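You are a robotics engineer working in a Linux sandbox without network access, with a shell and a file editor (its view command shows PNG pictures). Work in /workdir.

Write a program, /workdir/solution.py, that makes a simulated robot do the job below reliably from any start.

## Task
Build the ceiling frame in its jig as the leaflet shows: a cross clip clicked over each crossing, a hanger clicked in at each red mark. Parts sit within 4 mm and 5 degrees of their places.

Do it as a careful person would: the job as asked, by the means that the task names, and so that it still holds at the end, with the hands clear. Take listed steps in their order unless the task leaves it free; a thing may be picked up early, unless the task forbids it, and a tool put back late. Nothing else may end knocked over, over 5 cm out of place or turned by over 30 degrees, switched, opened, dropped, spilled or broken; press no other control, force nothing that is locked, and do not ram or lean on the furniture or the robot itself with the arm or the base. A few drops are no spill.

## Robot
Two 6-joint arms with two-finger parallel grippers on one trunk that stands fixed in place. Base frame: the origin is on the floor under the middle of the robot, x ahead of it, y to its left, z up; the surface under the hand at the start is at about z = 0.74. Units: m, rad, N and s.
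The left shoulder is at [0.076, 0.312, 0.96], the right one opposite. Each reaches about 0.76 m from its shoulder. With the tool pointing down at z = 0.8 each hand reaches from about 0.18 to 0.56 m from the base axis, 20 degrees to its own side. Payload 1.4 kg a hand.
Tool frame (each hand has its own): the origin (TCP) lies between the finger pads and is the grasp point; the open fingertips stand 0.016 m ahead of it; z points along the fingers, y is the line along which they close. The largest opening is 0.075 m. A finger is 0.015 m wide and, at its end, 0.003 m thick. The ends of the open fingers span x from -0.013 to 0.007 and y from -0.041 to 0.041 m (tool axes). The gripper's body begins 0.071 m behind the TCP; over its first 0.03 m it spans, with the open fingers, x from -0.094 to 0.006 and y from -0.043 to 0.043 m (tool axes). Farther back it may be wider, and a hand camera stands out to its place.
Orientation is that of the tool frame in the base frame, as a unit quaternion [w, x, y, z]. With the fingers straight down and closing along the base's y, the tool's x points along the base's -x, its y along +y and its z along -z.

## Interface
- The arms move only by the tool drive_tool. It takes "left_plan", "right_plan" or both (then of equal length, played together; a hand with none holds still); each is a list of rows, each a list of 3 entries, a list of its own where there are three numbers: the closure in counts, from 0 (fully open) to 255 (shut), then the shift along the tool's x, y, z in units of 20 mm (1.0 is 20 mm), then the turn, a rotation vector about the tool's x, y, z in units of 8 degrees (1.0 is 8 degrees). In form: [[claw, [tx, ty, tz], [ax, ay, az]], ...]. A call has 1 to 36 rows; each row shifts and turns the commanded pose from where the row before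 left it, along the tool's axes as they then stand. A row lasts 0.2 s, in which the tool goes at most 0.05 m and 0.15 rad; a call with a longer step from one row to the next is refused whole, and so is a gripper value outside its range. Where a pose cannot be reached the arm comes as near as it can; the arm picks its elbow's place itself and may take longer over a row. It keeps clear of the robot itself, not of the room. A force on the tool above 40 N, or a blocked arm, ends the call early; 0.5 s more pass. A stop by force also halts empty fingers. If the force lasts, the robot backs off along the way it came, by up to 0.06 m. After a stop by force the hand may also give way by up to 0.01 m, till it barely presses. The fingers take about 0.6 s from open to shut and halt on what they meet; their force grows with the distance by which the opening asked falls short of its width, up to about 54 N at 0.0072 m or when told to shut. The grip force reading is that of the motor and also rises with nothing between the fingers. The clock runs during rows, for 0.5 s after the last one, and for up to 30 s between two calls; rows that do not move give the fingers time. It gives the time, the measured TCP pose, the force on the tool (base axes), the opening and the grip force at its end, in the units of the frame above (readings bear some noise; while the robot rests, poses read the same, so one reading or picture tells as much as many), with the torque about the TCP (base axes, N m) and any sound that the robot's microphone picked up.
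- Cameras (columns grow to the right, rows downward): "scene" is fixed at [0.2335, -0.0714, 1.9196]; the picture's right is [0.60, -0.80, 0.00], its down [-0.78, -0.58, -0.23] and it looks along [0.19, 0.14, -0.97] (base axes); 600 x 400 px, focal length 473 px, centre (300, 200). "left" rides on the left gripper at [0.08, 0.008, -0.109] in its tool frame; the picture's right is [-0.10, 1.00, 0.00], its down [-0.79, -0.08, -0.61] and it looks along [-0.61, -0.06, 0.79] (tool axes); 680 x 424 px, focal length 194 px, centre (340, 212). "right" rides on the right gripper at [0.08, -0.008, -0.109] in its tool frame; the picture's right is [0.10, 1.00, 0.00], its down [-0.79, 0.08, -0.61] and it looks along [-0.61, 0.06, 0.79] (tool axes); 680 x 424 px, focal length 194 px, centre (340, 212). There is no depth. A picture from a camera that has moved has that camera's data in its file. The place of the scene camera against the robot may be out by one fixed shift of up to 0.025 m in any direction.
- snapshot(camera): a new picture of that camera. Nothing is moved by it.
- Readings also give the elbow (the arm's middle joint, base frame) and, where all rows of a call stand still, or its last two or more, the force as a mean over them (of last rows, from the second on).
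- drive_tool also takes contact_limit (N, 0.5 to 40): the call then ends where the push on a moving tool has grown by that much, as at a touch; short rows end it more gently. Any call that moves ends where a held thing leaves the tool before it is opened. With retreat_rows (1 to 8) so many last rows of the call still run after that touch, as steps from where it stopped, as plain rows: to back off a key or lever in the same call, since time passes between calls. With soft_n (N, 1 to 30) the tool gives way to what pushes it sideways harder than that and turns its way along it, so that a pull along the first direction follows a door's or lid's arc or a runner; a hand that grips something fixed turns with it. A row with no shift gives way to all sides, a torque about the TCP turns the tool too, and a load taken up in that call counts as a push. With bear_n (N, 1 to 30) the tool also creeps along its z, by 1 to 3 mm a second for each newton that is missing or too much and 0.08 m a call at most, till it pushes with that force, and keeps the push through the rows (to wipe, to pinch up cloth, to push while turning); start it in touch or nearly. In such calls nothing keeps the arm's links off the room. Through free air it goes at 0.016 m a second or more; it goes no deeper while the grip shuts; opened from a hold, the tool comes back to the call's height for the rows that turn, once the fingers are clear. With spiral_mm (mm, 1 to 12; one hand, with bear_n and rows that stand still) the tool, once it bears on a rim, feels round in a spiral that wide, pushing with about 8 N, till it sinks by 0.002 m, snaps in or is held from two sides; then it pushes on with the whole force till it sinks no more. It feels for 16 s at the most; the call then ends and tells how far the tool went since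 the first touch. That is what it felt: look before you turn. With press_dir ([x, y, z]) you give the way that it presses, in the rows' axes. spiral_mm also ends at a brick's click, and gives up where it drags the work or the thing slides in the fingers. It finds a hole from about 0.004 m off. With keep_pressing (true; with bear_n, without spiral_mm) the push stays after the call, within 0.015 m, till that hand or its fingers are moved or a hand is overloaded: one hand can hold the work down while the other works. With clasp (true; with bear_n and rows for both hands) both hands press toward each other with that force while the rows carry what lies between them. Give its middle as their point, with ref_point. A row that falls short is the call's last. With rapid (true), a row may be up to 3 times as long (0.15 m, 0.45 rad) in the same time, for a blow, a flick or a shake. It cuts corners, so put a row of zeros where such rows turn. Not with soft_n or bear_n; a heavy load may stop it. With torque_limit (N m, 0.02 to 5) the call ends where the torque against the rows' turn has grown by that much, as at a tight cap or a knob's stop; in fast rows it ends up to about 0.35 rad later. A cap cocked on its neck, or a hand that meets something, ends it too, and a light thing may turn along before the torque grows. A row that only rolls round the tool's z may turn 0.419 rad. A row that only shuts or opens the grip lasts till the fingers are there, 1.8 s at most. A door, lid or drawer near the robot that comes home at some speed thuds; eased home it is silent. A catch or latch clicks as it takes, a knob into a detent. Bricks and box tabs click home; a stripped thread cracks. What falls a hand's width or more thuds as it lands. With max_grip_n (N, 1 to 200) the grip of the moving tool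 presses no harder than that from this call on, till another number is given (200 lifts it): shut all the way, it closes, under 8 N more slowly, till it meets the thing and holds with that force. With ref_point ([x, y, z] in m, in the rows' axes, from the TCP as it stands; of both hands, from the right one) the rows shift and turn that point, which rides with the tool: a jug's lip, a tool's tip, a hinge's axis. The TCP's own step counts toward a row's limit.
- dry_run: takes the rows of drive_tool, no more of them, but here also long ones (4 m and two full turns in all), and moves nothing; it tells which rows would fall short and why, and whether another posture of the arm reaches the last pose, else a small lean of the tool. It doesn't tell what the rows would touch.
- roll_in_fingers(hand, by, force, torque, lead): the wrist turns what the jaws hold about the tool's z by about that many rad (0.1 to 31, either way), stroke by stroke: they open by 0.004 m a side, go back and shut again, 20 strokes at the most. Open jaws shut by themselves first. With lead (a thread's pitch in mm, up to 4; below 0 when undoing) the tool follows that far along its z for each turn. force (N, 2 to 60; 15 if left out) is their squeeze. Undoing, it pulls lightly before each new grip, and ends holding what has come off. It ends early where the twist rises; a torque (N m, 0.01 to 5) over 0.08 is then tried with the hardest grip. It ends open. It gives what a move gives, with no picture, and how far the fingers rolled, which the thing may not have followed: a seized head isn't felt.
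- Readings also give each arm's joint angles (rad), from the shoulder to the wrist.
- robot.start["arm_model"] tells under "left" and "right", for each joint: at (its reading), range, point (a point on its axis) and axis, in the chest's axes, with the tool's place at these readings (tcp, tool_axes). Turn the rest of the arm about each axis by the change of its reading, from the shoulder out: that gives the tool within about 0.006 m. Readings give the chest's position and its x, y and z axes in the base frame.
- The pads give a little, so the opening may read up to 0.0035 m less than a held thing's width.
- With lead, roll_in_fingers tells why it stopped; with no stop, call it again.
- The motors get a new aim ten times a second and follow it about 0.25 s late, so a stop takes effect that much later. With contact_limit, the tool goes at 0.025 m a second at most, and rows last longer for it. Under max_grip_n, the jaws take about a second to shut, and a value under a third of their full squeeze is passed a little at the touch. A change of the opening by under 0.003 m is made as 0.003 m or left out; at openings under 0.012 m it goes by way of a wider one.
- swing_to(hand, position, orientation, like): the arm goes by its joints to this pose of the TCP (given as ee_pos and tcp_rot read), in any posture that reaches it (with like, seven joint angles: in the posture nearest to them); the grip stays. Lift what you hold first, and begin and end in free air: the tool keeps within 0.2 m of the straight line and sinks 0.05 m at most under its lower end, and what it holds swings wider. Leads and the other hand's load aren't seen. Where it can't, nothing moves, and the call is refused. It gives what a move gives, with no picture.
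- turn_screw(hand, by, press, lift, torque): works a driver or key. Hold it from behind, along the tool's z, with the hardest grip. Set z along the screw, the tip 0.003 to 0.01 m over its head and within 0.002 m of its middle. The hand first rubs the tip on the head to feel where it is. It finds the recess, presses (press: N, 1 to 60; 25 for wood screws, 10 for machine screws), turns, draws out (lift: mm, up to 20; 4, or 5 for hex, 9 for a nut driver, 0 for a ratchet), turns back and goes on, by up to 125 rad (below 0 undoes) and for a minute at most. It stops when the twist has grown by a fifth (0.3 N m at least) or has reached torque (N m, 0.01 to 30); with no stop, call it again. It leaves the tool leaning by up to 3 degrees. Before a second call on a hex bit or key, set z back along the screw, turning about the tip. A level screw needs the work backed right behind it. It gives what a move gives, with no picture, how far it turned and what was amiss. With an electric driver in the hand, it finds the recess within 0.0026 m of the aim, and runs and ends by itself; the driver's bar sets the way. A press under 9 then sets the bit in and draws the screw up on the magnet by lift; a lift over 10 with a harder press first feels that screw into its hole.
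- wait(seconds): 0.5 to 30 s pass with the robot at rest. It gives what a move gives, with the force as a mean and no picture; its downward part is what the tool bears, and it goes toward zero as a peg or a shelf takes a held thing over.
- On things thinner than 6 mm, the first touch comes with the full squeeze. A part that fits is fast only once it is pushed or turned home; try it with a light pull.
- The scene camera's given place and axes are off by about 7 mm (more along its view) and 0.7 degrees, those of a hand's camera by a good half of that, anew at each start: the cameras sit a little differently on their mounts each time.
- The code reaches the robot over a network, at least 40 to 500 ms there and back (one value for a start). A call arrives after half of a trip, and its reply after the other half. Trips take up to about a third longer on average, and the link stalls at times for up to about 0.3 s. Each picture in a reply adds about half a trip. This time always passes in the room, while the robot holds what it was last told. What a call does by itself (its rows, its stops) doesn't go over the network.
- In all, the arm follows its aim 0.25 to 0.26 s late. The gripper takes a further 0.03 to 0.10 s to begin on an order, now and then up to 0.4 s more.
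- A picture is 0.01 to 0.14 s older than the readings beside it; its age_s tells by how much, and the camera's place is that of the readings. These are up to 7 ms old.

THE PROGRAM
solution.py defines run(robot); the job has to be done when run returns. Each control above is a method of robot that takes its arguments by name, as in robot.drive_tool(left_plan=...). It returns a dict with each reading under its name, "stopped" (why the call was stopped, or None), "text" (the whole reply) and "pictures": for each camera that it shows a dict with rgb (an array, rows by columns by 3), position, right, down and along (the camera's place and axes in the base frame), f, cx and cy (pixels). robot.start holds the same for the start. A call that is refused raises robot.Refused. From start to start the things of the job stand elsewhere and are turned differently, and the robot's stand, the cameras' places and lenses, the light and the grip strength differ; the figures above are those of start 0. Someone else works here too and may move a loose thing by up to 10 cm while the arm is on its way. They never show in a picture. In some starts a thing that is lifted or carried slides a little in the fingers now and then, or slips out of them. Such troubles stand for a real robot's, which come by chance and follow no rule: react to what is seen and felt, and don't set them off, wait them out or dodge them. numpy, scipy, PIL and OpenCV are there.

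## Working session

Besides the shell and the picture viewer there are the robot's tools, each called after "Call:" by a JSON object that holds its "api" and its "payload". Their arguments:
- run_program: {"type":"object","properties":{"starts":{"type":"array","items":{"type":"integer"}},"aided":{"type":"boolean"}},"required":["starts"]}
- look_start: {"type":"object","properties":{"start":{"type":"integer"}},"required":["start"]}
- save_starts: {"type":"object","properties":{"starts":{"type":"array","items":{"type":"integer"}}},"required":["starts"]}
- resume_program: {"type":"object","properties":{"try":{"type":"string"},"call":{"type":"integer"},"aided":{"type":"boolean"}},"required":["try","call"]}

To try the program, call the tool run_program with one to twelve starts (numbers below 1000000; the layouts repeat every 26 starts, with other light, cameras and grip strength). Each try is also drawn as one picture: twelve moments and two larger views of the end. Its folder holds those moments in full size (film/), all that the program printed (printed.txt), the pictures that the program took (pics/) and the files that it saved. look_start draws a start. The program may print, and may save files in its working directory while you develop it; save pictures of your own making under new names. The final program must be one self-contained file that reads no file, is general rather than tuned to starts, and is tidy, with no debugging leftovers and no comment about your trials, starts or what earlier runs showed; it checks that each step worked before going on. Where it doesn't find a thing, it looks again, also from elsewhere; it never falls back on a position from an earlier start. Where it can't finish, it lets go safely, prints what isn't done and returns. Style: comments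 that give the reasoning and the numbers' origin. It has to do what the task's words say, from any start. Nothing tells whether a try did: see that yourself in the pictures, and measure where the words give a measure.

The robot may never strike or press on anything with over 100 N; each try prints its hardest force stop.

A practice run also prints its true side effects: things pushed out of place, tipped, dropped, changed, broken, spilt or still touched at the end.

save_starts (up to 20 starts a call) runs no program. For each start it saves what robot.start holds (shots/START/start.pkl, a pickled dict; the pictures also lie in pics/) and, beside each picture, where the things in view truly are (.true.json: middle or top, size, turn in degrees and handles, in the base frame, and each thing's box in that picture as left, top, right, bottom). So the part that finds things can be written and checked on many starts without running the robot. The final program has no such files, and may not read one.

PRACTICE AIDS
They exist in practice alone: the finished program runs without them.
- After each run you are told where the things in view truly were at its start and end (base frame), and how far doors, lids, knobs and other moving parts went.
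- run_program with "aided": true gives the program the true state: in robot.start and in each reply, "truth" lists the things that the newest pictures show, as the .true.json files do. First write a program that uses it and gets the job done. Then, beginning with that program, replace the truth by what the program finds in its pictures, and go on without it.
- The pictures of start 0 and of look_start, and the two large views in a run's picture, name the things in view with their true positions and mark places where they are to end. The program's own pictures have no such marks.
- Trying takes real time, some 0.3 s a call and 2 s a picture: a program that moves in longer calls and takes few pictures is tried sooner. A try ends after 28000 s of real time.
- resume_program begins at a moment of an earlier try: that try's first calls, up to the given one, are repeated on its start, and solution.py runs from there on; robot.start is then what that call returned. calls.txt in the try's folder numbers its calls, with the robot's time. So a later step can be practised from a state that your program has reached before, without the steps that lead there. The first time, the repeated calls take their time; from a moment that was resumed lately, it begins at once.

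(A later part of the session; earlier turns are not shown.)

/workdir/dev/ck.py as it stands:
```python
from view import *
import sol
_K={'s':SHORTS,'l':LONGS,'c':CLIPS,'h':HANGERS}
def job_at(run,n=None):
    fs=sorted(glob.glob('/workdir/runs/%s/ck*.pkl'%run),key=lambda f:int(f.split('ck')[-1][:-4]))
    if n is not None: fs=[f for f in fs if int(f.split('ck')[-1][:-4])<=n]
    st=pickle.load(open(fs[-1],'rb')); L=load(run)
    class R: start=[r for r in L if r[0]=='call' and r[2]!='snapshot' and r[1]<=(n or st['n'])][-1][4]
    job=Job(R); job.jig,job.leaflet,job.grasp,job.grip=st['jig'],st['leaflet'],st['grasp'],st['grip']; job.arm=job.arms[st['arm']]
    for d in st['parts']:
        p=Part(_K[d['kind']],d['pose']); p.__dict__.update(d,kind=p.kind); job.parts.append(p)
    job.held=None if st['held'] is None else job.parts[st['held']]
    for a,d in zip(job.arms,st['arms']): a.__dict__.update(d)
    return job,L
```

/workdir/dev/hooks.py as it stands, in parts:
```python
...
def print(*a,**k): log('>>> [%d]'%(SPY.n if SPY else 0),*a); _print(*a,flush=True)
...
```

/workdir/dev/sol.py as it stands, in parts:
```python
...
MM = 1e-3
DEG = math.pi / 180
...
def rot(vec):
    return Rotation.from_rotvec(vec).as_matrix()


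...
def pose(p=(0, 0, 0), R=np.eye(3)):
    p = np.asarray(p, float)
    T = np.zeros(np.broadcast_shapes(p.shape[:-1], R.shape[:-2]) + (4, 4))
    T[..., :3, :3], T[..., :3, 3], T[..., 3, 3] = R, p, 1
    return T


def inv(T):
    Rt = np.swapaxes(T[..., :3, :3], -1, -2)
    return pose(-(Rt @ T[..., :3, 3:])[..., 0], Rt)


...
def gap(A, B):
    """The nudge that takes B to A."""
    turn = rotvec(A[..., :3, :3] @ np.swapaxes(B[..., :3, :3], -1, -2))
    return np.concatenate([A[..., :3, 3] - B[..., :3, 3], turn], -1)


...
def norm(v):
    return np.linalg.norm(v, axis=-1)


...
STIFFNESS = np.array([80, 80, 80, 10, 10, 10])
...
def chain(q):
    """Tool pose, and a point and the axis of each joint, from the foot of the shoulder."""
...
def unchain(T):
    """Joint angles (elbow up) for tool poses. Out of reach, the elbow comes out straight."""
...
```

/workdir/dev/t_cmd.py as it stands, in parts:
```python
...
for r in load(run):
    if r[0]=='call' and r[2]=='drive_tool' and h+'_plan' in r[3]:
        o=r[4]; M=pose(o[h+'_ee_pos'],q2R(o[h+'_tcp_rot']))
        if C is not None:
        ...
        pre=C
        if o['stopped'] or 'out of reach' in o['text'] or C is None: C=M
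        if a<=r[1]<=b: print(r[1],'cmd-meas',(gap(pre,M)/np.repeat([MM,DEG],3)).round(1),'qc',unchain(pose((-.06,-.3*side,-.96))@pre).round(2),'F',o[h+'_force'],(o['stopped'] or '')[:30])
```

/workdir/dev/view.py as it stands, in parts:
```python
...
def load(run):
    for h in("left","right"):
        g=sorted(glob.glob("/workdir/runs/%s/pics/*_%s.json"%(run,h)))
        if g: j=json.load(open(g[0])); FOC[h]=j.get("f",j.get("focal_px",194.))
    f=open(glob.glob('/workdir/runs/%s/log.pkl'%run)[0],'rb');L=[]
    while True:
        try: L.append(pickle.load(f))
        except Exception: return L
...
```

```bash
cd /workdir/dev && cat > t_felt.py <<'EOF'
from ck import *
import os
res=[]
for run in sorted(d for d in os.listdir('/workdir/runs') if d.startswith(sys.argv[1])):
  L=load(run)
  for h in('left','right'):
    C=None; side=1 if h=='left' else -1; foot=pose((-.06,-.3*side,-.96)); out=[]
    for r in L:
      if r[0]=='call' and r[2]=='drive_tool' and h+'_plan' in r[3]:
        o=r[4]; M=pose(o[h+'_ee_pos'],q2R(o[h+'_tcp_rot']))
        if C is not None:
            for c,t,w in r[3][h+'_plan']: C=C@pose(np.array(t)*0.02,rot(np.array(w)*8*DEG))
        if o['stopped'] or 'out of reach' in o['text'] or C is None: C=M; continue
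        q=unchain(foot@M); T,P,A=chain(q); F=np.array(o[h+'_force']); Mo=np.array(o[h+'_torque'])
        tau=((np.cross(T[:3,3]-P,F)+Mo)*A).sum(-1); felt=q-tau/STIFFNESS
        e=gap(chain(felt)[0],foot@C); d=gap(M,C)
        out.append((r[1],norm(e[:3])/MM,norm(e[3:])/DEG,norm(d[:3])/MM,norm(F),q[2]))
        if norm(e[:3])>0.025: print('  ',run,h,r[1],'felt-cmd',(e/np.repeat([MM,DEG],3)).round(0),'meas-cmd',(d/np.repeat([MM,DEG],3)).round(0),'F',F,'elbow %.2f'%q[2]); C=inv(foot)@chain(felt)[0]
    out=np.array(out); print(run,h,'felt err pct',np.percentile(out[:,1],[50,90,99,100]).round(1),'deg',np.percentile(out[:,2],[50,90,99]).round(1),'max defl',out[:,3].max().round(),'min elbow %.2f'%out[:,5].min())
EOF
export OMP_NUM_THREADS=1; python t_felt.py 017
```

```text
   017_start0 left 57 felt-cmd [21. 22.  4.  4. -5. -1.] meas-cmd [-3.  1. -0. -0.  1.  0.] F [-2.8 -2.7  0.7] elbow 1.44
   017_start0 left 58 felt-cmd [-28. -24.  -7.  -5.   6.   1.] meas-cmd [-22. -20.  -4.  -4.   5.   1.] F [0.9 0.3 0.9] elbow 1.44
   017_start0 left 80 felt-cmd [30. 13. 11.  3. -7. -0.] meas-cmd [ 5.  3.  5.  1. -1.  0.] F [-3.2 -1.4  0.1] elbow 1.23
   017_start0 left 82 felt-cmd [-32. -13.  -6.  -3.   7.  -0.] meas-cmd [-25. -10.  -4.  -2.   5.   0.] F [1.  0.4 0. ] elbow 1.24
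   017_start0 left 87 felt-cmd [ 31. -14.   0.  -3.  -7.   1.] meas-cmd [ 5.  3. -7.  1. -1.  0.] F [-3.2  1.8 -0.1] elbow 1.38
   017_start0 left 89 felt-cmd [-24.  19.  -7.   4.   5.  -0.] meas-cmd [-27.  18.  -9.   4.   6.  -0.] F [ 0.  -0.4 -0.8] elbow 1.46
   017_start0 left 92 felt-cmd [ 15. -21.   2.  -5.  -3.   0.] meas-cmd [ 5. -6.  6. -1. -1. -0.] F [-3.2  3.   3.9] elbow 1.49
   017_start0 left 95 felt-cmd [-17.  19.  -3.   4.   4.  -1.] meas-cmd [-16.  18.  -3.   4.   3.  -1.] F [ 0.1 -0.2 -0.1] elbow 1.49
   017_start0 left 172 felt-cmd [35.  6. 16.  1. -8.  0.] meas-cmd [ 2. -1.  2.  0. -0.  0.] F [-5.4 -1.1  1.2] elbow 0.94
   017_start0 left 174 felt-cmd [-35.  -9. -18.  -2.   7.  -1.] meas-cmd [-38.  -7. -16.  -1.   8.  -0.] F [-0.7  0.3  1. ] elbow 0.90
   017_start0 left 181 felt-cmd [ 22. -14.   9.  -2.  -4.   0.] meas-cmd [ 1. -2.  1.  1.  0.  1.] F [-2.9  1.6 -0.1] elbow 1.58
   017_start0 left 187 felt-cmd [-26.  19.  -9.   3.   5.   1.] meas-cmd [-9. -2. 22. -2.  2.  0.] F [-0.9  0.7 11.9] elbow 1.64
   017_start0 left 194 felt-cmd [ 40.   6.  30.   2. -10.   0.] meas-cmd [-0. -4.  4. -0.  0. -0.] F [-5.8 -1.1 -0.6] elbow 0.97
   017_start0 left 196 felt-cmd [-61. -14. -33.  -3.  14.  -0.] meas-cmd [-42. -10. -26.  -2.  10.  -0.] F [ 3.2  0.2 -0.7] elbow 0.91
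   017_start0 left 200 felt-cmd [34.  5. 14.  1. -8. -1.] meas-cmd [18.  5.  6.  1. -4. -0.] F [-2.4  0.1  0.5] elbow 0.82
   017_start0 left 201 felt-cmd [-36.  -5. -25.  -1.   9.   1.] meas-cmd [-15.  -0.  -7.  -0.   4.   1.] F [1.9 0.6 2.3] elbow 0.82
   017_start0 left 208 felt-cmd [27.  5. -0.  1. -6. -0.] meas-cmd [21.  4. -2.  1. -5.  0.] F [-1.5 -0.5  1.2] elbow 2.12
   017_start0 left 239 felt-cmd [ 20. -14.  12.  -4.  -6.   0.] meas-cmd [-7. -3. -4. -1.  1.  0.] F [-5.5  1.3  1.3] elbow 1.04
   017_start0 left 242 felt-cmd [-37.  15. -30.   4.   9.  -0.] meas-cmd [-25.  12. -17.   3.   7.   0.] F [ 0.5 -0.2  1.8] elbow 0.90
   017_start0 left 243 felt-cmd [ 36.  -9.  33.  -3. -10.   1.] meas-cmd [ 3. -0.  1. -0. -1.  0.] F [-4.5  0.8 -1.8] elbow 0.83
   017_start0 left 261 felt-cmd [-18. -21.   0.  -4.   4.   0.] meas-cmd [ 2. -0.  2.  0. -0. -0.] F [2.4 2.7 0.2] elbow 1.35
   017_start0 left 264 felt-cmd [  9.  16. -24.   5.  -4.  -0.] meas-cmd [ 13.  15. -22.   4.  -5.  -0.] F [ 0.5 -0.4  0.7] elbow 1.95
   017_start0 left 281 felt-cmd [-21.  17.  -9.   4.   5.   0.] meas-cmd [ 2. -3.  8. -1. -1.  0.] F [ 3.3 -2.5  0.5] elbow 0.84
   017_start0 left 283 felt-cmd [ 39. -30.  26.  -7. -10.  -0.] meas-cmd [ 24. -20.  15.  -4.  -6.  -0.] F [-2.8  1.3  0.4] elbow 0.69
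   017_start0 left 285 felt-cmd [-30.  29. -30.   7.   9.   0.] meas-cmd [-15.  10. -22.   3.   5.  -0.] F [ 2.4 -2.5 -0.5] elbow 0.60
   017_start0 left 289 felt-cmd [  7. -19. -19.  -4.  -2.  -1.] meas-cmd [ 21. -21. -17.  -4.  -5.  -0.] F [ 2.  -0.3 -0.6] elbow 1.71
   017_start0 left 296 felt-cmd [ 39.   4.   6.   1. -10.   0.] meas-cmd [11. -2.  2. -0. -3.  0.] F [-3.8 -0.8 -0.6] elbow 1.26
   017_start0 left 298 felt-cmd [-38.  -5.  -4.  -1.   8.   1.] meas-cmd [-30.  -4.  -3.  -1.   6.   0.] F [1.1 0.1 0.2] elbow 1.29
   017_start0 left 308 felt-cmd [24. -5.  6. -1. -6. -1.] meas-cmd [ 6. -0.  2.  0. -1. -0.] F [-2.5  0.6 -0.3] elbow 1.28
   017_start0 left 312 felt-cmd [-37.  12. -14.   2.   8.   1.] meas-cmd [-16.   5.   5.   1.   3.   1.] F [ 1.2 -1.3  6.8] elbow 1.34
   017_start0 left 419 felt-cmd [34. 21. 10.  6. -7. -2.] meas-cmd [ 2. -2.  2.  0. -0. -0.] F [-4.4 -3.3  0.5] elbow 0.94
   017_start0 left 421 felt-cmd [-38. -20.  -8.  -5.   8.   2.] meas-cmd [-36. -22.  -7.  -5.   7.   1.] F [ 0.2 -0.4  0.4] elbow 0.98
   017_start0 left 425 felt-cmd [ 31. -16.   9.  -3.  -8.  -1.] meas-cmd [ 0. -2.  3. -0. -0.  0.] F [-4.6  1.7  0.1] elbow 0.93
   017_start0 left 427 felt-cmd [-56.  23.  -6.   5.  13.   2.] meas-cmd [-32.  11.  -5.   3.   7.   1.] F [ 3.5 -1.6 -0.2] elbow 0.92
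   017_start0 left 430 felt-cmd [26. -7. -1. -2. -5. -1.] meas-cmd [ 29. -11.  -2.  -2.  -6.  -1.] F [ 0.3 -0.5 -0.4] elbow 0.94
   017_start0 left 432 felt-cmd [ 22. -25.   2.  -6.  -5.  -1.] meas-cmd [ 5. -5. 13. -2. -2.  1.] F [-3.6  2.9  4.8] elbow 0.99
   017_start0 left 434 felt-cmd [-20.  25.   0.   5.   4.   1.] meas-cmd [-10.  21.  36.   5.   1.   1.] F [-1.1 -0.6 11.2] elbow 0.99
   017_start0 left 536 felt-cmd [ 20. -36.  15.  -9.  -5.   1.] meas-cmd [-5. -2.  3. -0.  0. -0.] F [-3.7  5.3 -0.9] elbow 0.74
   017_start0 left 538 felt-cmd [-25.  36. -12.   9.   6.  -2.] meas-cmd [-25.  35. -12.   9.   6.  -2.] F [-0.1 -0.3  0. ] elbow 0.76
   017_start0 left 543 felt-cmd [-20.  25. -12.   6.   5.  -1.] meas-cmd [ -2.   2. -12.   1.   1.  -0.] F [ 2.5 -3.7 -1.3] elbow 0.94
   017_start0 left 545 felt-cmd [ 20. -25. -10.  -8.  -7.   0.] meas-cmd [ 12. -19.  -9.  -6.  -5.   1.] F [-1.1  0.7  0.5] elbow 1.11
   017_start0 left 598 felt-cmd [-21.  21.  -1.   5.   6.  -0.] meas-cmd [-5.  4.  4.  1.  2.  1.] F [ 2.2 -2.3  0.5] elbow 0.88
   017_start0 left 599 felt-cmd [ 43. -52.  16. -12.  -9.   2.] meas-cmd [ 19. -22.   3.  -4.  -4.   1.] F [-3.2  4.2  0. ] elbow 0.99
   017_start0 left 600 felt-cmd [-19.  19. -10.   5.   4.  -1.] meas-cmd [-24.  31. -14.   8.   6.  -1.] F [-0.4  1.6 -0.1] elbow 0.99
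   017_start0 left 603 felt-cmd [26. -6. 10. -1. -6.  1.] meas-cmd [-3.  9. -1.  3.  1. -0.] F [-4.   2.  -0.2] elbow 0.88
   017_start0 left 605 felt-cmd [-27.   9. -10.   2.   6.  -1.] meas-cmd [-29.  15. -11.   4.   7.  -1.] F [-0.3  0.9  0.3] elbow 0.95
   017_start0 left 607 felt-cmd [25. -4. 11. -2. -6.  1.] meas-cmd [-1.  5. 13. -0. -0.  0.] F [-4.5  1.6  3. ] elbow 0.99
   017_start0 left 609 felt-cmd [-30.  14. -12.   3.   6.  -0.] meas-cmd [-16.   6.  28.   1.   2.  -1.] F [-0.9  0.1 11.7] elbow 0.97
   017_start0 left 613 felt-cmd [-20.  14.  -5.   3.   6.  -1.] meas-cmd [ 1.  2. -5.  1.  1. -1.] F [ 3.3 -1.9 -0.7] elbow 0.85
   017_start0 left 614 felt-cmd [ -0. -25. -42.  -7.  -3.   1.] meas-cmd [  7. -12. -43.  -3.  -5.   1.] F [1.1 2.1 0.9] elbow 1.81
   017_start0 left 684 felt-cmd [  3.  21. -33.   4.  -1.  -1.] meas-cmd [  8.  20. -29.   3.  -2.  -0.] F [0.7 0.4 1.1] elbow 1.42
   017_start0 left 688 felt-cmd [ 19. -16.  12.  -4.  -4.   0.] meas-cmd [ 7.  1.  3. -0. -1.  1.] F [-1.7  3.8  2.3] elbow 1.28
   017_start0 left 692 felt-cmd [-8.  9. 41.  4.  3. -0.] meas-cmd [-13.   8.  37.   3.   4.   0.] F [-1.7 -0.4 -0.5] elbow 1.39
   017_start0 left 705 felt-cmd [-20. -16.   2.  -4.   4.  -0.] meas-cmd [-5.  1.  2.  0.  1.  1.] F [ 2.6  2.1 -0.2] elbow 1.16
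   017_start0 left 707 felt-cmd [17. 21.  1.  4. -3.  1.] meas-cmd [20. 22.  2.  4. -4.  1.] F [0.5 0.1 0.2] elbow 1.30
017_start0 left felt err pct [10.6 32.7 55.3 70.4] deg [ 2.4  6.8 11.7] max defl 76.0 min elbow 0.60
   017_start0 right 10 felt-cmd [26. 12. 15.  3. -7.  0.] meas-cmd [ 0.  0.  2.  0. -0. -0.] F [-4.  -1.7 -0.6] elbow 1.13
   017_start0 right 16 felt-cmd [-52.  -7.  -3.  -2.  12.   1.] meas-cmd [-28. -12.   2.  -3.   7.  -0.] F [ 3.1 -0.7  1. ] elbow 1.64
   017_start0 right 18 felt-cmd [ 27. -11.  15.  -3.  -8.  -2.] meas-cmd [20. -2. 11. -1. -6. -1.] F [-0.7  1.6 -1. ] elbow 1.31
   017_start0 right 22 felt-cmd [-25.   1.   6.   2.   6.   1.] meas-cmd [-10.   2.   8.   2.   2.   1.] F [ 2.1 -0.3  0.8] elbow 2.06
   017_start0 right 120 felt-cmd [25.  1. 10.  0. -3. -0.] meas-cmd [29.  3. 13.  0. -4. -0.] F [0.5 0.  0.7] elbow 1.65
   017_start0 right 128 felt-cmd [21. 14.  8.  4. -4. -1.] meas-cmd [ 4. -3. -3. -0. -0. -0.] F [-2.2 -2.2 -0.8] elbow 0.79
   017_start0 right 133 felt-cmd [-22. -15. -11.  -5.   4.   0.] meas-cmd [-17. -15. -12.  -4.   4.   0.] F [ 1.   0.2 -0.7] elbow 0.77
   017_start0 right 136 felt-cmd [19. 22. 13.  5. -4.  0.] meas-cmd [ 9.  6. 10.  2. -1. -0.] F [-1.5 -2.6  1.1] elbow 0.81
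   017_start0 right 140 felt-cmd [-36. -50. -24. -13.   9.  -1.] meas-cmd [-11. -17. -15.  -5.   3.  -1.] F [ 3.4  4.9 -0.1] elbow 0.79
   017_start0 right 142 felt-cmd [19. 29.  7.  7. -5.  1.] meas-cmd [24. 33.  9.  8. -6.  1.] F [0.8 0.5 0. ] elbow 0.79
   017_start0 right 163 felt-cmd [ 41.  21.  34.   6. -10.   0.] meas-cmd [ 7.  3. 10.  1. -1.  0.] F [-5.2 -4.1  0.2] elbow 0.72
   017_start0 right 165 felt-cmd [-61. -29. -46. -10.  16.  -0.] meas-cmd [-31. -12. -28.  -5.   9.   0.] F [4.2 2.9 0.6] elbow 0.79
   017_start0 right 167 felt-cmd [ -1.  10. -64.   9.  -4.   1.] meas-cmd [ 12.  -3. -64.   5.  -8.   1.] F [ 2.1 -1.9  0.9] elbow 1.67
   017_start0 right 321 felt-cmd [ 26. -27.   9.  -3.  -4.  -0.] meas-cmd [ 25. -25.   6.  -3.  -4.  -0.] F [ 1.   0.4 -0.8] elbow 1.33
   017_start0 right 448 felt-cmd [-24. -12. -27.  -3.   5.  -0.] meas-cmd [-10.   5. -11.   0.   1.   1.] F [1.8 2.  0.8] elbow 0.98
   017_start0 right 449 felt-cmd [19. 26. 22.  5. -5.  1.] meas-cmd [12. 22. 18.  3. -4.  1.] F [-1.9 -1.   0.8] elbow 0.81
   017_start0 right 452 felt-cmd [-16. -11. -21.  -3.   5.   1.] meas-cmd [ -8.  -8. -19.  -2.   3.   0.] F [ 2.3  0.9 -1.2] elbow 0.75
   017_start0 right 474 felt-cmd [15. 15. 15.  4. -4. -0.] meas-cmd [12.  5. 10.  2. -3. -0.] F [-0.1 -1.7 -0.9] elbow 0.30
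   017_start0 right 495 felt-cmd [-20. -13.  -8.  -3.   5.  -1.] meas-cmd [ -6. -11.  -7.  -2.   2.  -0.] F [ 1.9  0.  -1.1] elbow 1.75
   017_start0 right 499 felt-cmd [ 39.  21.  21.   5. -10.   1.] meas-cmd [13.  2. 11.  1. -3.  0.] F [-3.8 -2.8 -0.2] elbow 0.44
   017_start0 right 503 felt-cmd [-36. -26. -11.  -6.   8.  -1.] meas-cmd [-24. -17.  -9.  -4.   5.  -1.] F [ 1.7  1.4 -0.6] elbow 0.49
   017_start0 right 505 felt-cmd [40. 26. 14.  6. -9.  1.] meas-cmd [14. 10. 15.  2. -3.  0.] F [-4.6 -3.   2.9] elbow 0.56
   017_start0 right 507 felt-cmd [-47. -27. -15.  -6.  10.  -1.] meas-cmd [-17.  -7.  28.  -1.   3.  -0.] F [ 1.3  0.5 10.5] elbow 0.63
   017_start0 right 509 felt-cmd [24. 23.  5.  5. -5.  1.] meas-cmd [ 53.  35.  75.   8. -12.   0.] F [-3.6 -3.6 18.3] elbow 0.62
   017_start0 right 510 felt-cmd [-45. -35. -13.  -9.  11.  -1.] meas-cmd [ -6. -11.  -2.  -3.   2.  -0.] F [4.8 2.5 0.6] elbow 0.65
   017_start0 right 511 felt-cmd [ 58.  32.  16.   8. -13.   1.] meas-cmd [38. 23. 10.  6. -9.  1.] F [-2.6 -1.2  0.2] elbow 0.65
   017_start0 right 512 felt-cmd [-52. -24. -17.  -7.  13.  -1.] meas-cmd [-19.  -5. -12.  -3.   5.  -0.] F [ 4.8  2.8 -0.2] elbow 0.58
   017_start0 right 513 felt-cmd [37. 16.  8.  5. -9.  1.] meas-cmd [33. 17.  5.  5. -8.  1.] F [-0.6  0.2 -0.5] elbow 0.59
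   017_start0 right 525 felt-cmd [-23. -10. -20.  -3.   6.   1.] meas-cmd [-4. -3. -8. -1.  1.  0.] F [ 3.1  2.7 -0.2] elbow 1.20
   017_start0 right 526 felt-cmd [29. 22. -5.  5. -9. -1.] meas-cmd [ 16.  14. -11.   3.  -6.  -1.] F [-1.7 -1.1  0.1] elbow 2.37
   017_start0 right 529 felt-cmd [-20. -12. -13.  -3.   5.   0.] meas-cmd [-11.  -6.  -3.  -1.   3.   0.] F [0.6 0.1 5.8] elbow 1.91
   017_start0 right 655 felt-cmd [19. 13. 20.  3. -4. -0.] meas-cmd [25. 26. 64.  8. -6. -0.] F [-1.6 -1.4 13.3] elbow 1.00
   017_start0 right 664 felt-cmd [-25.  -2. -21.  -1.   7.   1.] meas-cmd [-7. -8. -4. -2.  1.  0.] F [ 4.7 -0.3 -0.7] elbow 1.04
   017_start0 right 665 felt-cmd [ 28. -10.  25.  -2.  -8.  -1.] meas-cmd [20. -8. 16. -2. -5. -0.] F [-2.8 -0.1  0.5] elbow 0.73
   017_start0 right 667 felt-cmd [-25.   5. -33.   2.   8.   1.] meas-cmd [-11.   2. -23.   1.   4.   0.] F [ 4.6  0.5 -1.5] elbow 0.71
   017_start0 right 671 felt-cmd [ 16.  -1. -22.  -2.  -4.  -1.] meas-cmd [ 22.   4. -16.  -0.  -6.  -1.] F [-0.9 -1.8  5.6] elbow 2.50
017_start0 right felt err pct [12.8 33.3 65.7 81.9] deg [ 2.6  7.1 15.7] max defl 98.0 min elbow 0.27
   017_start11 left 35 felt-cmd [ 26. -10.  16.  -2.  -7.  -0.] meas-cmd [ 2.  2.  1.  0. -0.  0.] F [-4.1  1.9 -0.7] elbow 1.11
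   017_start11 left 39 felt-cmd [-34.  16. -19.   4.  10.   0.] meas-cmd [-23.  15. -13.   3.   7.   1.] F [ 1.6 -0.1  1.1] elbow 0.99
   017_start11 left 43 felt-cmd [29.  7.  4.  2. -9.  1.] meas-cmd [ 7. -5. -4. -1. -3.  0.] F [-3.3 -1.5 -1. ] elbow 1.28
   017_start11 left 45 felt-cmd [-32. -25.  -3.  -6.   8.  -1.] meas-cmd [-22. -12.  -3.  -3.   6.  -0.] F [1.5 2.3 0.3] elbow 1.49
   017_start11 left 47 felt-cmd [  1.  16. -21.   4.   0.   0.] meas-cmd [ 13.  13. -18.   3.  -3.   1.] F [ 1.7 -0.6  0.4] elbow 2.03
   017_start11 left 52 felt-cmd [31.  0. 14.  1. -6. -0.] meas-cmd [20. -5. 13. -0. -3.  0.] F [-1.5 -0.9  0.7] elbow 1.18
   017_start11 left 55 felt-cmd [-33. -17.  -4.  -4.   7.   1.] meas-cmd [-11.  -4.   1.  -1.   2.   0.] F [3.  1.8 0.2] elbow 1.18
   017_start11 left 58 felt-cmd [42. 25.  8.  5. -9. -1.] meas-cmd [21. 14.  3.  3. -5. -1.] F [-2.6 -1.5  0.5] elbow 1.20
   017_start11 left 62 felt-cmd [-13. -13.  26.  -3.   4.   0.] meas-cmd [-15. -12.  24.  -3.   5.   1.] F [-0.2  0.1 -0.6] elbow 1.35
   017_start11 left 113 felt-cmd [ 23. -30.  17.  -7.  -5.   1.] meas-cmd [-4.  2. -2.  0.  1.  0.] F [-3.5  4.2 -1.1] elbow 0.90
   017_start11 left 116 felt-cmd [-12.  27. -16.   6.   3.  -1.] meas-cmd [-25.  32. -20.   8.   6.  -1.] F [-1.6  0.4 -0.2] elbow 0.86
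   017_start11 left 119 felt-cmd [-22.  23. -13.   6.   5.  -1.] meas-cmd [-8. -3.  9. -1.  1. -1.] F [ 0.9 -2.   4.5] elbow 0.88
   017_start11 left 122 felt-cmd [ 10. -23.  11.  -5.  -3.   1.] meas-cmd [  9. -19.  13.  -4.  -2.   1.] F [-0.2  0.9  0.8] elbow 0.84
   017_start11 left 170 felt-cmd [21.  7. 18.  0. -5.  1.] meas-cmd [1. 3. 5. 1. 0. 0.] F [-3.2 -0.5  0.1] elbow 1.11
   017_start11 left 172 felt-cmd [-23.  -7. -17.   0.   5.  -2.] meas-cmd [-20.  -4. -14.   1.   5.  -1.] F [0.2 0.3 0.5] elbow 1.09
   017_start11 left 173 felt-cmd [26. -1. 17. -2. -6.  1.] meas-cmd [ 2.  5. -0.  0. -0.  0.] F [-4.6  1.2  0.8] elbow 1.00
   017_start11 left 174 felt-cmd [-29.   9. -26.   3.   8.  -0.] meas-cmd [-22.   4. -16.   2.   6.  -1.] F [ 0.7 -0.5  1.1] elbow 0.98
   017_start11 left 175 felt-cmd [ 27. -11.  20.  -3.  -7.   0.] meas-cmd [ 2. -3. -5. -0. -0. -0.] F [-3.7  1.3 -0.9] elbow 0.95
   017_start11 left 180 felt-cmd [-25.   1.   9.  -0.   5.  -1.] meas-cmd [-23.   4.  13.   0.   5.  -0.] F [-0.6  1.5  1.8] elbow 1.49
   017_start11 left 185 felt-cmd [-6. 23. -8.  5.  1.  1.] meas-cmd [ 45. -63.  76. -15.  -9.  -1.] F [-1.4 -0.1 20.9] elbow 1.48
   017_start11 left 190 felt-cmd [ 40. -28.  25.  -7. -11.  -0.] meas-cmd [  4. -10.   3.  -3.  -1.  -0.] F [-6.1  2.3  0.5] elbow 0.69
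   017_start11 left 193 felt-cmd [-26.   6.  74.   2.  13.  -1.] meas-cmd [-15.  17.  76.   5.  10.  -0.] F [1.8 1.2 1.2] elbow 1.81
   017_start11 left 234 felt-cmd [ 48.  14.  30.   2. -11.  -0.] meas-cmd [16. 15.  9.  2. -3.  0.] F [-5.3  0.7  0.5] elbow 1.04
< truncated lines 117-807 >
...as-cmd [ 1. -7.  7. -1. -1. -1.] F [-3.2  0.9  0.3] elbow 0.70
   017_start8 left 442 felt-cmd [-26.  -2.   5.  -0.   7.   0.] meas-cmd [-17.  -1.   8.   0.   5.  -0.] F [1.1 0.1 0.4] elbow 1.73
   017_start8 left 451 felt-cmd [24.  9.  4.  3. -6. -0.] meas-cmd [ 6.  1.  2.  1. -1.  0.] F [-2.4 -1.1  0. ] elbow 1.07
   017_start8 left 454 felt-cmd [-28. -15.   2.  -4.   6.   1.] meas-cmd [-15.  -8.   1.  -2.   3.   0.] F [ 2.   0.9 -0.5] elbow 1.08
   017_start8 left 474 felt-cmd [ 39.   3.  16.   1. -11.   0.] meas-cmd [ 7.  3. -4.  1. -3. -1.] F [-5.8  1.7  1.1] elbow 0.93
   017_start8 left 477 felt-cmd [-28.  -2. -20.   0.   7.  -1.] meas-cmd [-34.   3. -23.   1.   8.  -1.] F [-1.5  1.4  1. ] elbow 0.82
   017_start8 left 515 felt-cmd [31. -1. 22. -0. -7.  0.] meas-cmd [-3.  2.  1.  1.  2.  1.] F [-5.1  0.7  0.1] elbow 1.03
   017_start8 left 517 felt-cmd [-38.   8. -21.   1.   9.   1.] meas-cmd [-37.   3. -18.   1.   8.   1.] F [-0.3 -0.6  0.7] elbow 1.01
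   017_start8 left 518 felt-cmd [37. -2. 24. -1. -9. -0.] meas-cmd [ 0. -4.  0. -1.  0. -0.] F [-5.2  0.1 -0.5] elbow 1.00
   017_start8 left 522 felt-cmd [-29.  12. -27.   2.   7.   1.] meas-cmd [-37.  -1. -27.  -0.   9.  -0.] F [-1.3 -1.7  0.9] elbow 0.94
   017_start8 left 525 felt-cmd [-20.  -7.  22.  -1.   3.  -1.] meas-cmd [-15.  -9.  24.  -2.   2.  -1.] F [ 0.5 -0.3  0.2] elbow 1.41
   017_start8 left 594 felt-cmd [ 17. -28.  10.  -8.  -4.   1.] meas-cmd [ 4. -1. -1. -1. -1.  0.] F [-2.1  4.  -1.4] elbow 0.64
   017_start8 left 598 felt-cmd [-18.  36.  -9.   7.   3.  -1.] meas-cmd [-18.  38.  -9.   7.   3.  -1.] F [ 0.   0.1 -0.1] elbow 0.91
   017_start8 left 600 felt-cmd [ 14. -21.  -5.  -5.  -3.   1.] meas-cmd [ -2.   5. -12.   1.   1.   0.] F [-2.3  3.7 -0.1] elbow 0.83
   017_start8 left 602 felt-cmd [11. 20. 24.  5. -1. -1.] meas-cmd [-7. 20. 20.  5.  3. -1.] F [-2.9 -0.2 -0.7] elbow 1.04
   017_start8 left 614 felt-cmd [-26.   2.  -8.   1.   6.  -0.] meas-cmd [-20.  -2.   3.  -0.   4.  -0.] F [ 0.3 -0.3  3.7] elbow 1.18
   017_start8 left 620 felt-cmd [29. -8.  4. -1. -7.  0.] meas-cmd [12. -6. 37. -1. -4. -0.] F [-4.3  1.  12. ] elbow 1.11
   017_start8 left 621 felt-cmd [-34.  10.  -2.   2.   8.  -0.] meas-cmd [-13.   1.  46.  -0.   2.  -0.] F [-1.  -0.1 16.1] elbow 1.10
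   017_start8 left 651 felt-cmd [ 17. -21.  12.  -5.  -4.   0.] meas-cmd [ 6. -5.  6. -1. -2.  0.] F [-1.5  2.4  0.4] elbow 0.80
   017_start8 left 655 felt-cmd [-27.  23.  -5.   6.   8.  -1.] meas-cmd [-6. 13. -1.  4.  3.  0.] F [ 3.1 -1.3  0.1] elbow 0.90
   017_start8 left 657 felt-cmd [ 37. -16.   5.  -4.  -8.   1.] meas-cmd [ 25. -13.   4.  -3.  -6.   0.] F [-1.8  0.4  0.7] elbow 0.94
   017_start8 left 659 felt-cmd [-28.  13.  -6.   2.   6.  -0.] meas-cmd [-11.   2.  13.  -0.   2.  -0.] F [ 1.2 -0.9  4.8] elbow 0.96
   017_start8 left 662 felt-cmd [ 29. -18.   5.  -4.  -6.   0.] meas-cmd [ 39. -22.  56.  -6. -10.   0.] F [-4.   2.2 15.1] elbow 0.96
   017_start8 left 666 felt-cmd [ 7. 10. 31.  4.  2. -1.] meas-cmd [ 1.  4. 30.  3.  3. -1.] F [-1.2 -1.  -0.7] elbow 1.78
   017_start8 left 729 felt-cmd [ 15. -40.  29.  -9.  -5.   1.] meas-cmd [-10. -11.  15.  -2.   1.   0.] F [-3.8  4.5 -0.3] elbow 0.79
   017_start8 left 730 felt-cmd [-30.  42. -19.  10.   7.  -1.] meas-cmd [-24.  30. -13.   7.   5.  -1.] F [ 0.7 -1.6  0.8] elbow 0.81
   017_start8 left 744 felt-cmd [ 17. -18.  -7.  -3.  -3.   0.] meas-cmd [ 23. -21.  10.  -4.  -5.   0.] F [-1.1  0.5 11.2] elbow 2.01
   017_start8 left 756 felt-cmd [-19. -16.   9.  -3.   6.  -1.] meas-cmd [-3.  1.  6.  1.  2. -0.] F [2.6 2.6 0.4] elbow 1.79
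017_start8 left felt err pct [14.3 33.8 60.8 84.1] deg [ 3.1  7.4 12.9] max defl 72.0 min elbow 0.64
   017_start8 right 10 felt-cmd [-23.  -6. -10.  -1.   5.  -0.] meas-cmd [-2.  0. -1.  0.  0. -0.] F [3.1 0.9 0.9] elbow 1.17
   017_start8 right 14 felt-cmd [30.  6.  7.  2. -7. -0.] meas-cmd [24.  4.  6.  1. -5.  0.] F [-0.9 -0.3 -0.1] elbow 1.02
   017_start8 right 16 felt-cmd [-26.   1.  -1.   0.   7.   1.] meas-cmd [-6. -0.  2. -0.  2.  1.] F [3.1 0.2 0.3] elbow 1.61
   017_start8 right 18 felt-cmd [31. -9. 10. -3. -9. -1.] meas-cmd [17.  1.  5. -0. -5. -1.] F [-1.9  1.6 -1.1] elbow 1.30
   017_start8 right 20 felt-cmd [-22.  15.  -2.   4.   6.   1.] meas-cmd [-13.   8.  -3.   3.   4.   1.] F [ 1.5 -1.  -0.2] elbow 1.51
   017_start8 right 57 felt-cmd [  1. -18. -18.  -4.   0.   0.] meas-cmd [ 11. -10. -18.  -2.  -2.  -0.] F [ 1.5  1.3 -0.8] elbow 1.31
   017_start8 right 59 felt-cmd [23. 11.  7.  3. -6. -1.] meas-cmd [ 6.  8.  1.  2. -2. -1.] F [-2.7 -0.3  0.3] elbow 1.14
   017_start8 right 65 felt-cmd [-32.   0.   1.   0.   9.   1.] meas-cmd [-14.  -3.   3.  -1.   4.   1.] F [ 2.8  0.  -0.1] elbow 1.48
   017_start8 right 75 felt-cmd [ 51.   8.  49.   4. -13.  -1.] meas-cmd [22. -9. 13. -1. -4. -1.] F [-5.1 -2.6 -1.3] elbow 1.11
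   017_start8 right 79 felt-cmd [-21. -17. -14.  -5.   6.  -1.] meas-cmd [-29. -12. -23.  -4.   9.   0.] F [-1.3  0.8 -0.5] elbow 0.96
   017_start8 right 176 felt-cmd [21. 10. 18.  3. -5.  0.] meas-cmd [-11.   2.   5.   1.   2.   0.] F [-4.4 -1.1  0.3] elbow 1.37
   017_start8 right 178 felt-cmd [-35.  -6. -15.  -2.   7.   0.] meas-cmd [-34.  -9. -14.  -2.   7.   0.] F [ 0.1 -0.5  0.4] elbow 1.35
   017_start8 right 184 felt-cmd [-15. -17. -11.  -4.   4.  -0.] meas-cmd [-1. -3. -5. -1.  1. -0.] F [2.1 1.8 0.1] elbow 0.84
   017_start8 right 186 felt-cmd [14. 17. 15.  5. -3.  0.] meas-cmd [15. 14.  6.  4. -3. -0.] F [ 0.7  0.2 -2.2] elbow 0.81
   017_start8 right 191 felt-cmd [19. 25. 10.  5. -5.  1.] meas-cmd [ 2. -2. -5. -1. -0. -0.] F [-2.3 -4.2 -0.4] elbow 0.82
   017_start8 right 192 felt-cmd [-25. -33. -24.  -8.   6.  -1.] meas-cmd [-18. -27. -17.  -6.   4.  -1.] F [0.6 0.5 1. ] elbow 0.83
   017_start8 right 285 felt-cmd [23. 10. 22.  3. -7.  1.] meas-cmd [ 4.  6.  2.  2. -1.  0.] F [-4.1 -1.6 -0.2] elbow 1.14
   017_start8 right 287 felt-cmd [-27. -13. -27.  -3.  10.  -1.] meas-cmd [-13.  -5. -16.  -1.   6.   0.] F [ 2.6  1.5 -0.1] elbow 0.94
   017_start8 right 291 felt-cmd [25. 13. 28.  2. -8.  0.] meas-cmd [14. 13. 17.  2. -5.  0.] F [-1.5  0.  -0.7] elbow 0.76
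   017_start8 right 420 felt-cmd [-26. -11. -19.  -2.   6.  -0.] meas-cmd [-15.  -1.  -6.  -0.   3.   0.] F [1.4 1.3 0.7] elbow 1.02
   017_start8 right 423 felt-cmd [ -4.   6. -25.   3.  -0.   0.] meas-cmd [  4.  -1. -25.   2.  -2.   0.] F [ 1.4 -0.9  0.5] elbow 1.68
   017_start8 right 565 felt-cmd [-15. -29. -16.  -6.   6.  -1.] meas-cmd [ 22. -10.  -2.  -1.  -3.  -1.] F [4.7 3.3 0.3] elbow 1.06
   017_start8 right 566 felt-cmd [33. 23. 15.  5. -8.  1.] meas-cmd [38. 23. 24.  6. -9.  1.] F [ 0.  -0.9  2.2] elbow 1.10
   017_start8 right 581 felt-cmd [-28.  -4.   2.  -1.   7.   1.] meas-cmd [-0. -3.  5. -1. -0.  0.] F [3.9 0.2 0.4] elbow 1.20
   017_start8 right 584 felt-cmd [ 41.  13. -19.   3. -10.  -1.] meas-cmd [ 26.   2. -21.   0.  -6.  -1.] F [-1.9 -1.6  0.2] elbow 1.99
   017_start8 right 590 felt-cmd [-25. -17.  -5.  -5.   7.   0.] meas-cmd [-10.  -9.  -5.  -3.   4.  -0.] F [2.  1.1 0. ] elbow 1.80
   017_start8 right 632 felt-cmd [35. 20.  8.  3. -7.  1.] meas-cmd [22. 16.  6.  2. -4. -0.] F [-2.2 -0.6  0.2] elbow 1.70
   017_start8 right 674 felt-cmd [-28.  -2.   3.   0.   7.  -1.] meas-cmd [-13.  -6.  -6.  -1.   3.  -1.] F [ 2.3 -0.6 -0.9] elbow 1.25
   017_start8 right 704 felt-cmd [ 34.  24.   1.   5. -11.   1.] meas-cmd [ 8. -3. -2. -1. -4.  0.] F [-4.1 -5.   2.3] elbow 0.93
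   017_start8 right 705 felt-cmd [-31. -24.  -3.  -5.   8.  -1.] meas-cmd [-26. -27.  -2.  -6.   7.  -2.] F [ 0.9 -0.6  0.4] elbow 0.93
   017_start8 right 708 felt-cmd [24. -7.  9. -2. -6.  1.] meas-cmd [ 6. -4.  6. -1. -2.  0.] F [-3.   0.3  0.7] elbow 0.76
   017_start8 right 711 felt-cmd [-44.  13.  -3.   3.  11.  -1.] meas-cmd [-18.   3.  -0.   1.   4.  -1.] F [ 3.8 -1.4 -0.8] elbow 0.82
   017_start8 right 717 felt-cmd [ 16.  -5. -32.  -0.  -6.   0.] meas-cmd [ 15.  -7. -33.  -1.  -5.   0.] F [ 0.1 -0.4 -0.2] elbow 1.90
017_start8 right felt err pct [18.4 33.4 47.4 71.1] deg [ 3.9  7.5 11.5] max defl 103.0 min elbow 0.65
   017_start9 left 109 felt-cmd [ 24. -33.  16.  -7.  -7.   1.] meas-cmd [-3. -3. -3.  0. -1.  0.] F [-3.5  3.9 -1.4] elbow 1.13
   017_start9 left 111 felt-cmd [-28.  34. -16.   8.   6.  -1.] meas-cmd [-26.  30. -17.   7.   6.  -1.] F [ 0.2 -0.7 -0.7] elbow 1.12
   017_start9 left 114 felt-cmd [-21.  18.  -8.   5.   5.  -1.] meas-cmd [ 4. -4. -3. -0. -1.  0.] F [ 3.2 -3.1 -0.4] elbow 1.03
   017_start9 left 117 felt-cmd [ 25. -20.   2.  -4.  -4.   1.] meas-cmd [ 25. -28.  13.  -6.  -5.   1.] F [-1.6 -0.3  2.9] elbow 1.05
   017_start9 left 119 felt-cmd [-26.  13.  -5.   3.   5.  -1.] meas-cmd [ 0. -7.  5. -1. -1. -0.] F [ 2.8 -1.7  1.5] elbow 1.05
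   017_start9 left 120 felt-cmd [ 31. -12.   8.  -3.  -6.   1.] meas-cmd [ 27. -18.  10.  -4.  -6.   1.] F [-0.7 -0.8  0.4] elbow 1.05
   017_start9 left 121 felt-cmd [ 16. -26.   6.  -6.  -4.   0.] meas-cmd [-5. -2. -6. -0.  1. -0.] F [-2.9  3.2 -0.6] elbow 1.03
   017_start9 left 123 felt-cmd [-13.  -1.  60.   3.   7.  -1.] meas-cmd [-3. 12. 61.  6.  5. -1.] F [1.6 1.8 1.1] elbow 1.81
   017_start9 left 170 felt-cmd [43. 22. 14.  3. -8. -0.] meas-cmd [20. 21. 10.  3. -3.  1.] F [-3.4 -0.4  1. ] elbow 1.27
   017_start9 left 173 felt-cmd [-35.   3. -14.   0.   8.   1.] meas-cmd [-25.  -0.  -7.  -0.   5.   1.] F [ 0.3 -0.9  2.1] elbow 1.29
   017_start9 left 193 felt-cmd [26. -5. 15. -1. -6. -1.] meas-cmd [ 7. -4.  9. -0. -2. -1.] F [-2.6  0.   0.2] elbow 1.05
   017_start9 left 199 felt-cmd [-25.   4. -11.   1.   6.   0.] meas-cmd [-20.   3.  -6.   1.   4.   0.] F [0.4 0.2 1.2] elbow 1.06
   017_start9 left 221 felt-cmd [ 40. -21.  27.  -4. -10.  -1.] meas-cmd [ 2. -3.  6.  0. -1. -0.] F [-5.1  2.5 -0.6] elbow 0.84
   017_start9 left 222 felt-cmd [-42.  25. -24.   5.  11.   2.] meas-cmd [-34.  18. -19.   4.   9.   1.] F [ 0.9 -1.   0.4] elbow 0.83
   017_start9 left 248 felt-cmd [ 38. -20.  25.  -5.  -9.  -0.] meas-cmd [ 5. -7.  3. -2. -1. -0.] F [-4.9  2.   0.4] elbow 1.02
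   017_start9 left 249 felt-cmd [-21.  10. -14.   3.   5.  -0.] meas-cmd [-32.  13. -22.   4.   8.  -0.] F [-1.5  0.4 -0.2] elbow 1.01
   017_start9 left 259 felt-cmd [-24.   9.  -9.   3.   5.  -0.] meas-cmd [-7. -5. 11. -1.  1.  0.] F [ 0.8 -0.3  4.6] elbow 1.45
   017_start9 left 263 felt-cmd [ 24. -10.   5.  -2.  -5.   0.] meas-cmd [ 60. -65.  68. -15. -12.  -0.] F [-2.5  0.4 18.5] elbow 1.45
   017_start9 left 270 felt-cmd [35.  6. 19.  3. -9. -0.] meas-cmd [-8. -1. -7.  1.  2. -0.] F [-6.8 -0.7  0.5] elbow 0.90
   017_start9 left 271 felt-cmd [-43.  -5. -29.  -2.  11.   0.] meas-cmd [-39.  -7. -22.  -2.  10.   0.] F [-0.1 -0.3  1.4] elbow 0.85
   017_start9 left 273 felt-cmd [26.  5. 19.  1. -7. -0.] meas-cmd [ 4. -4.  4. -0. -1. -0.] F [-3.2 -1.2 -0.4] elbow 0.88
   017_start9 left 275 felt-cmd [-31.  -5. -20.  -2.   8.   0.] meas-cmd [-25.  -7. -15.  -2.   6.  -0.] F [ 0.8 -0.2  0.4] elbow 0.82
   017_start9 left 281 felt-cmd [ 23. -10.   6.  -2.  -6.  -0.] meas-cmd [ 3. -2. -3. -0. -2. -0.] F [-2.6  0.9 -0.7] elbow 1.75
   017_start9 left 285 felt-cmd [-34.  12. -11.   3.   7.   0.] meas-cmd [-17.   7.  -6.   2.   3.   0.] F [ 2.  -0.4  0. ] elbow 1.87
   017_start9 left 320 felt-cmd [ 29. -20.   4.  -5.  -6.   1.] meas-cmd [12. -4.  2. -1. -3. -0.] F [-2.3  2.7  0.8] elbow 0.89
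   017_start9 left 322 felt-cmd [-22.  22.  -3.   5.   4.  -2.] meas-cmd [-17.  18.  -2.   4.   3.  -2.] F [ 0.8 -0.6  0. ] elbow 0.94
   017_start9 left 403 felt-cmd [ 65. -10.  25.  -5. -17.   3.] meas-cmd [30. -8.  3. -3. -8.  1.] F [-6.7  1.1 -2.2] elbow 0.52
   017_start9 left 405 felt-cmd [-50.   6. -28.   3.  13.  -3.] meas-cmd [-35.   4. -24.   2.   9.  -2.] F [ 1.2 -0.2 -0.7] elbow 0.50
   017_start9 left 409 felt-cmd [-43.  24.  -2.   5.   9.   1.] meas-cmd [-17.   7.   8.   1.   3.   0.] F [ 3.7 -2.7  0.6] elbow 1.08
   017_start9 left 413 felt-cmd [ 32. -13.   5.  -3.  -7.  -0.] meas-cmd [ 25. -17.  -2.  -3.  -5.  -0.] F [-0.8 -0.8 -1.4] elbow 1.02
017_start9 left felt err pct [11.9 29.9 56.8 70.1] deg [ 2.4  6.6 11.8] max defl 112.0 min elbow 0.50
   017_start9 right 160 felt-cmd [30. 29. 15.  7. -7.  1.] meas-cmd [ 4.  2. 10.  1. -1. -0.] F [-3.9 -5.1  2.1] elbow 0.86
   017_start9 right 162 felt-cmd [-63. -64. -27. -16.  15.  -2.] meas-cmd [-29. -27. -12.  -7.   7.  -1.] F [4.6 5.  2.5] elbow 0.86
   017_start9 right 163 felt-cmd [36. 36. 14.  9. -8.  1.] meas-cmd [35. 36. 14.  9. -8.  1.] F [0.  0.2 0. ] elbow 0.86
   017_start9 right 367 felt-cmd [27. 22. 11.  6. -6.  0.] meas-cmd [-0. -1. -1.  0.  0. -0.] F [-3.7 -3.3 -1.4] elbow 1.08
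   017_start9 right 369 felt-cmd [-39. -38. -14.  -9.  10.  -1.] meas-cmd [-26. -22. -11.  -6.   7.  -1.] F [1.7 2.1 0.1] elbow 1.09
   017_start9 right 374 felt-cmd [20. 22. -0.  4. -5.  1.] meas-cmd [17. 19. 11.  3. -5.  1.] F [-1.3 -0.7  4. ] elbow 1.16
   017_start9 right 474 felt-cmd [-22.  -7. -16.  -2.   5.  -0.] meas-cmd [-8. -4. -3. -1.  2. -0.] F [2.4 0.5 0.8] elbow 0.98
   017_start9 right 478 felt-cmd [ 35.  -8.  28.  -2. -10.  -1.] meas-cmd [15.  4.  7.  1. -4. -0.] F [-3.7  1.7 -0.8] elbow 1.16
   017_start9 right 512 felt-cmd [-33.  13.  14.   3.   6.   1.] meas-cmd [-33.  11.  14.   3.   5.   1.] F [-0.7 -0.9  0.6] elbow 2.10
   017_start9 right 551 felt-cmd [38. -8. 10. -2. -9. -1.] meas-cmd [ 1. -1.  0. -0.  0.  0.] F [-5.   0.7 -0.1] elbow 0.88
   017_start9 right 552 felt-cmd [-52.  11. -11.   3.  12.   1.] meas-cmd [-35.   6.  -8.   2.   8.   1.] F [ 2.3 -0.9  0. ] elbow 0.91
   017_start9 right 556 felt-cmd [38. -8.  0. -1. -8. -1.] meas-cmd [13. -4. -9. -1. -3. -0.] F [-3.4  0.7 -1.1] elbow 0.86
   017_start9 right 558 felt-cmd [-35.  -4.  17.  -1.   7.  -0.] meas-cmd [-24.   4.  15.   1.   5.   1.] F [ 1.8  0.9 -1.5] elbow 2.07
   017_start9 right 586 felt-cmd [25.  6.  6.  2. -6.  1.] meas-cmd [ 7.  4.  2.  2. -2.  1.] F [-2.6 -0.5  0. ] elbow 1.44
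   017_start9 right 589 felt-cmd [-30.  -2. -10.  -1.   6.   0.] meas-cmd [-24.  -1.  -5.  -1.   4.   0.] F [0.5 0.  1.5] elbow 1.53
   017_start9 right 596 felt-cmd [22. 25.  6.  6. -5. -1.] meas-cmd [ 7.  0. -2.  0. -1. -0.] F [-2.  -3.5 -0.3] elbow 0.87
   017_start9 right 600 felt-cmd [-17. -32.  -9.  -7.   3.   1.] meas-cmd [-16. -26.  -8.  -6.   3.   1.] F [0.2 0.8 0. ] elbow 0.90
   017_start9 right 607 felt-cmd [10. 28.  6.  5. -3. -1.] meas-cmd [ 7. 35. 53.  8. -2.  0.] F [-1.4 -2.5 14.3] elbow 0.92
   017_start9 right 609 felt-cmd [-19. -36. -14.  -9.   5.   2.] meas-cmd [ -7. -16.  -2.  -4.   2.   1.] F [0.3 0.4 2.4] elbow 0.91
   017_start9 right 617 felt-cmd [17. 38. 19. 13. -6. -1.] meas-cmd [ 5.  8.  4.  5. -2. -1.] F [-1.5 -4.5 -2. ] elbow 1.07
   017_start9 right 619 felt-cmd [-20. -30.  70.  -7.   6.   1.] meas-cmd [-12. -34.  70.  -8.   4.   0.] F [ 1.6 -0.5  0.5] elbow 1.67
017_start9 right felt err pct [10.9 27.4 57.1 93.5] deg [ 2.2  6.2 13.7] max defl 79.0 min elbow 0.41
```

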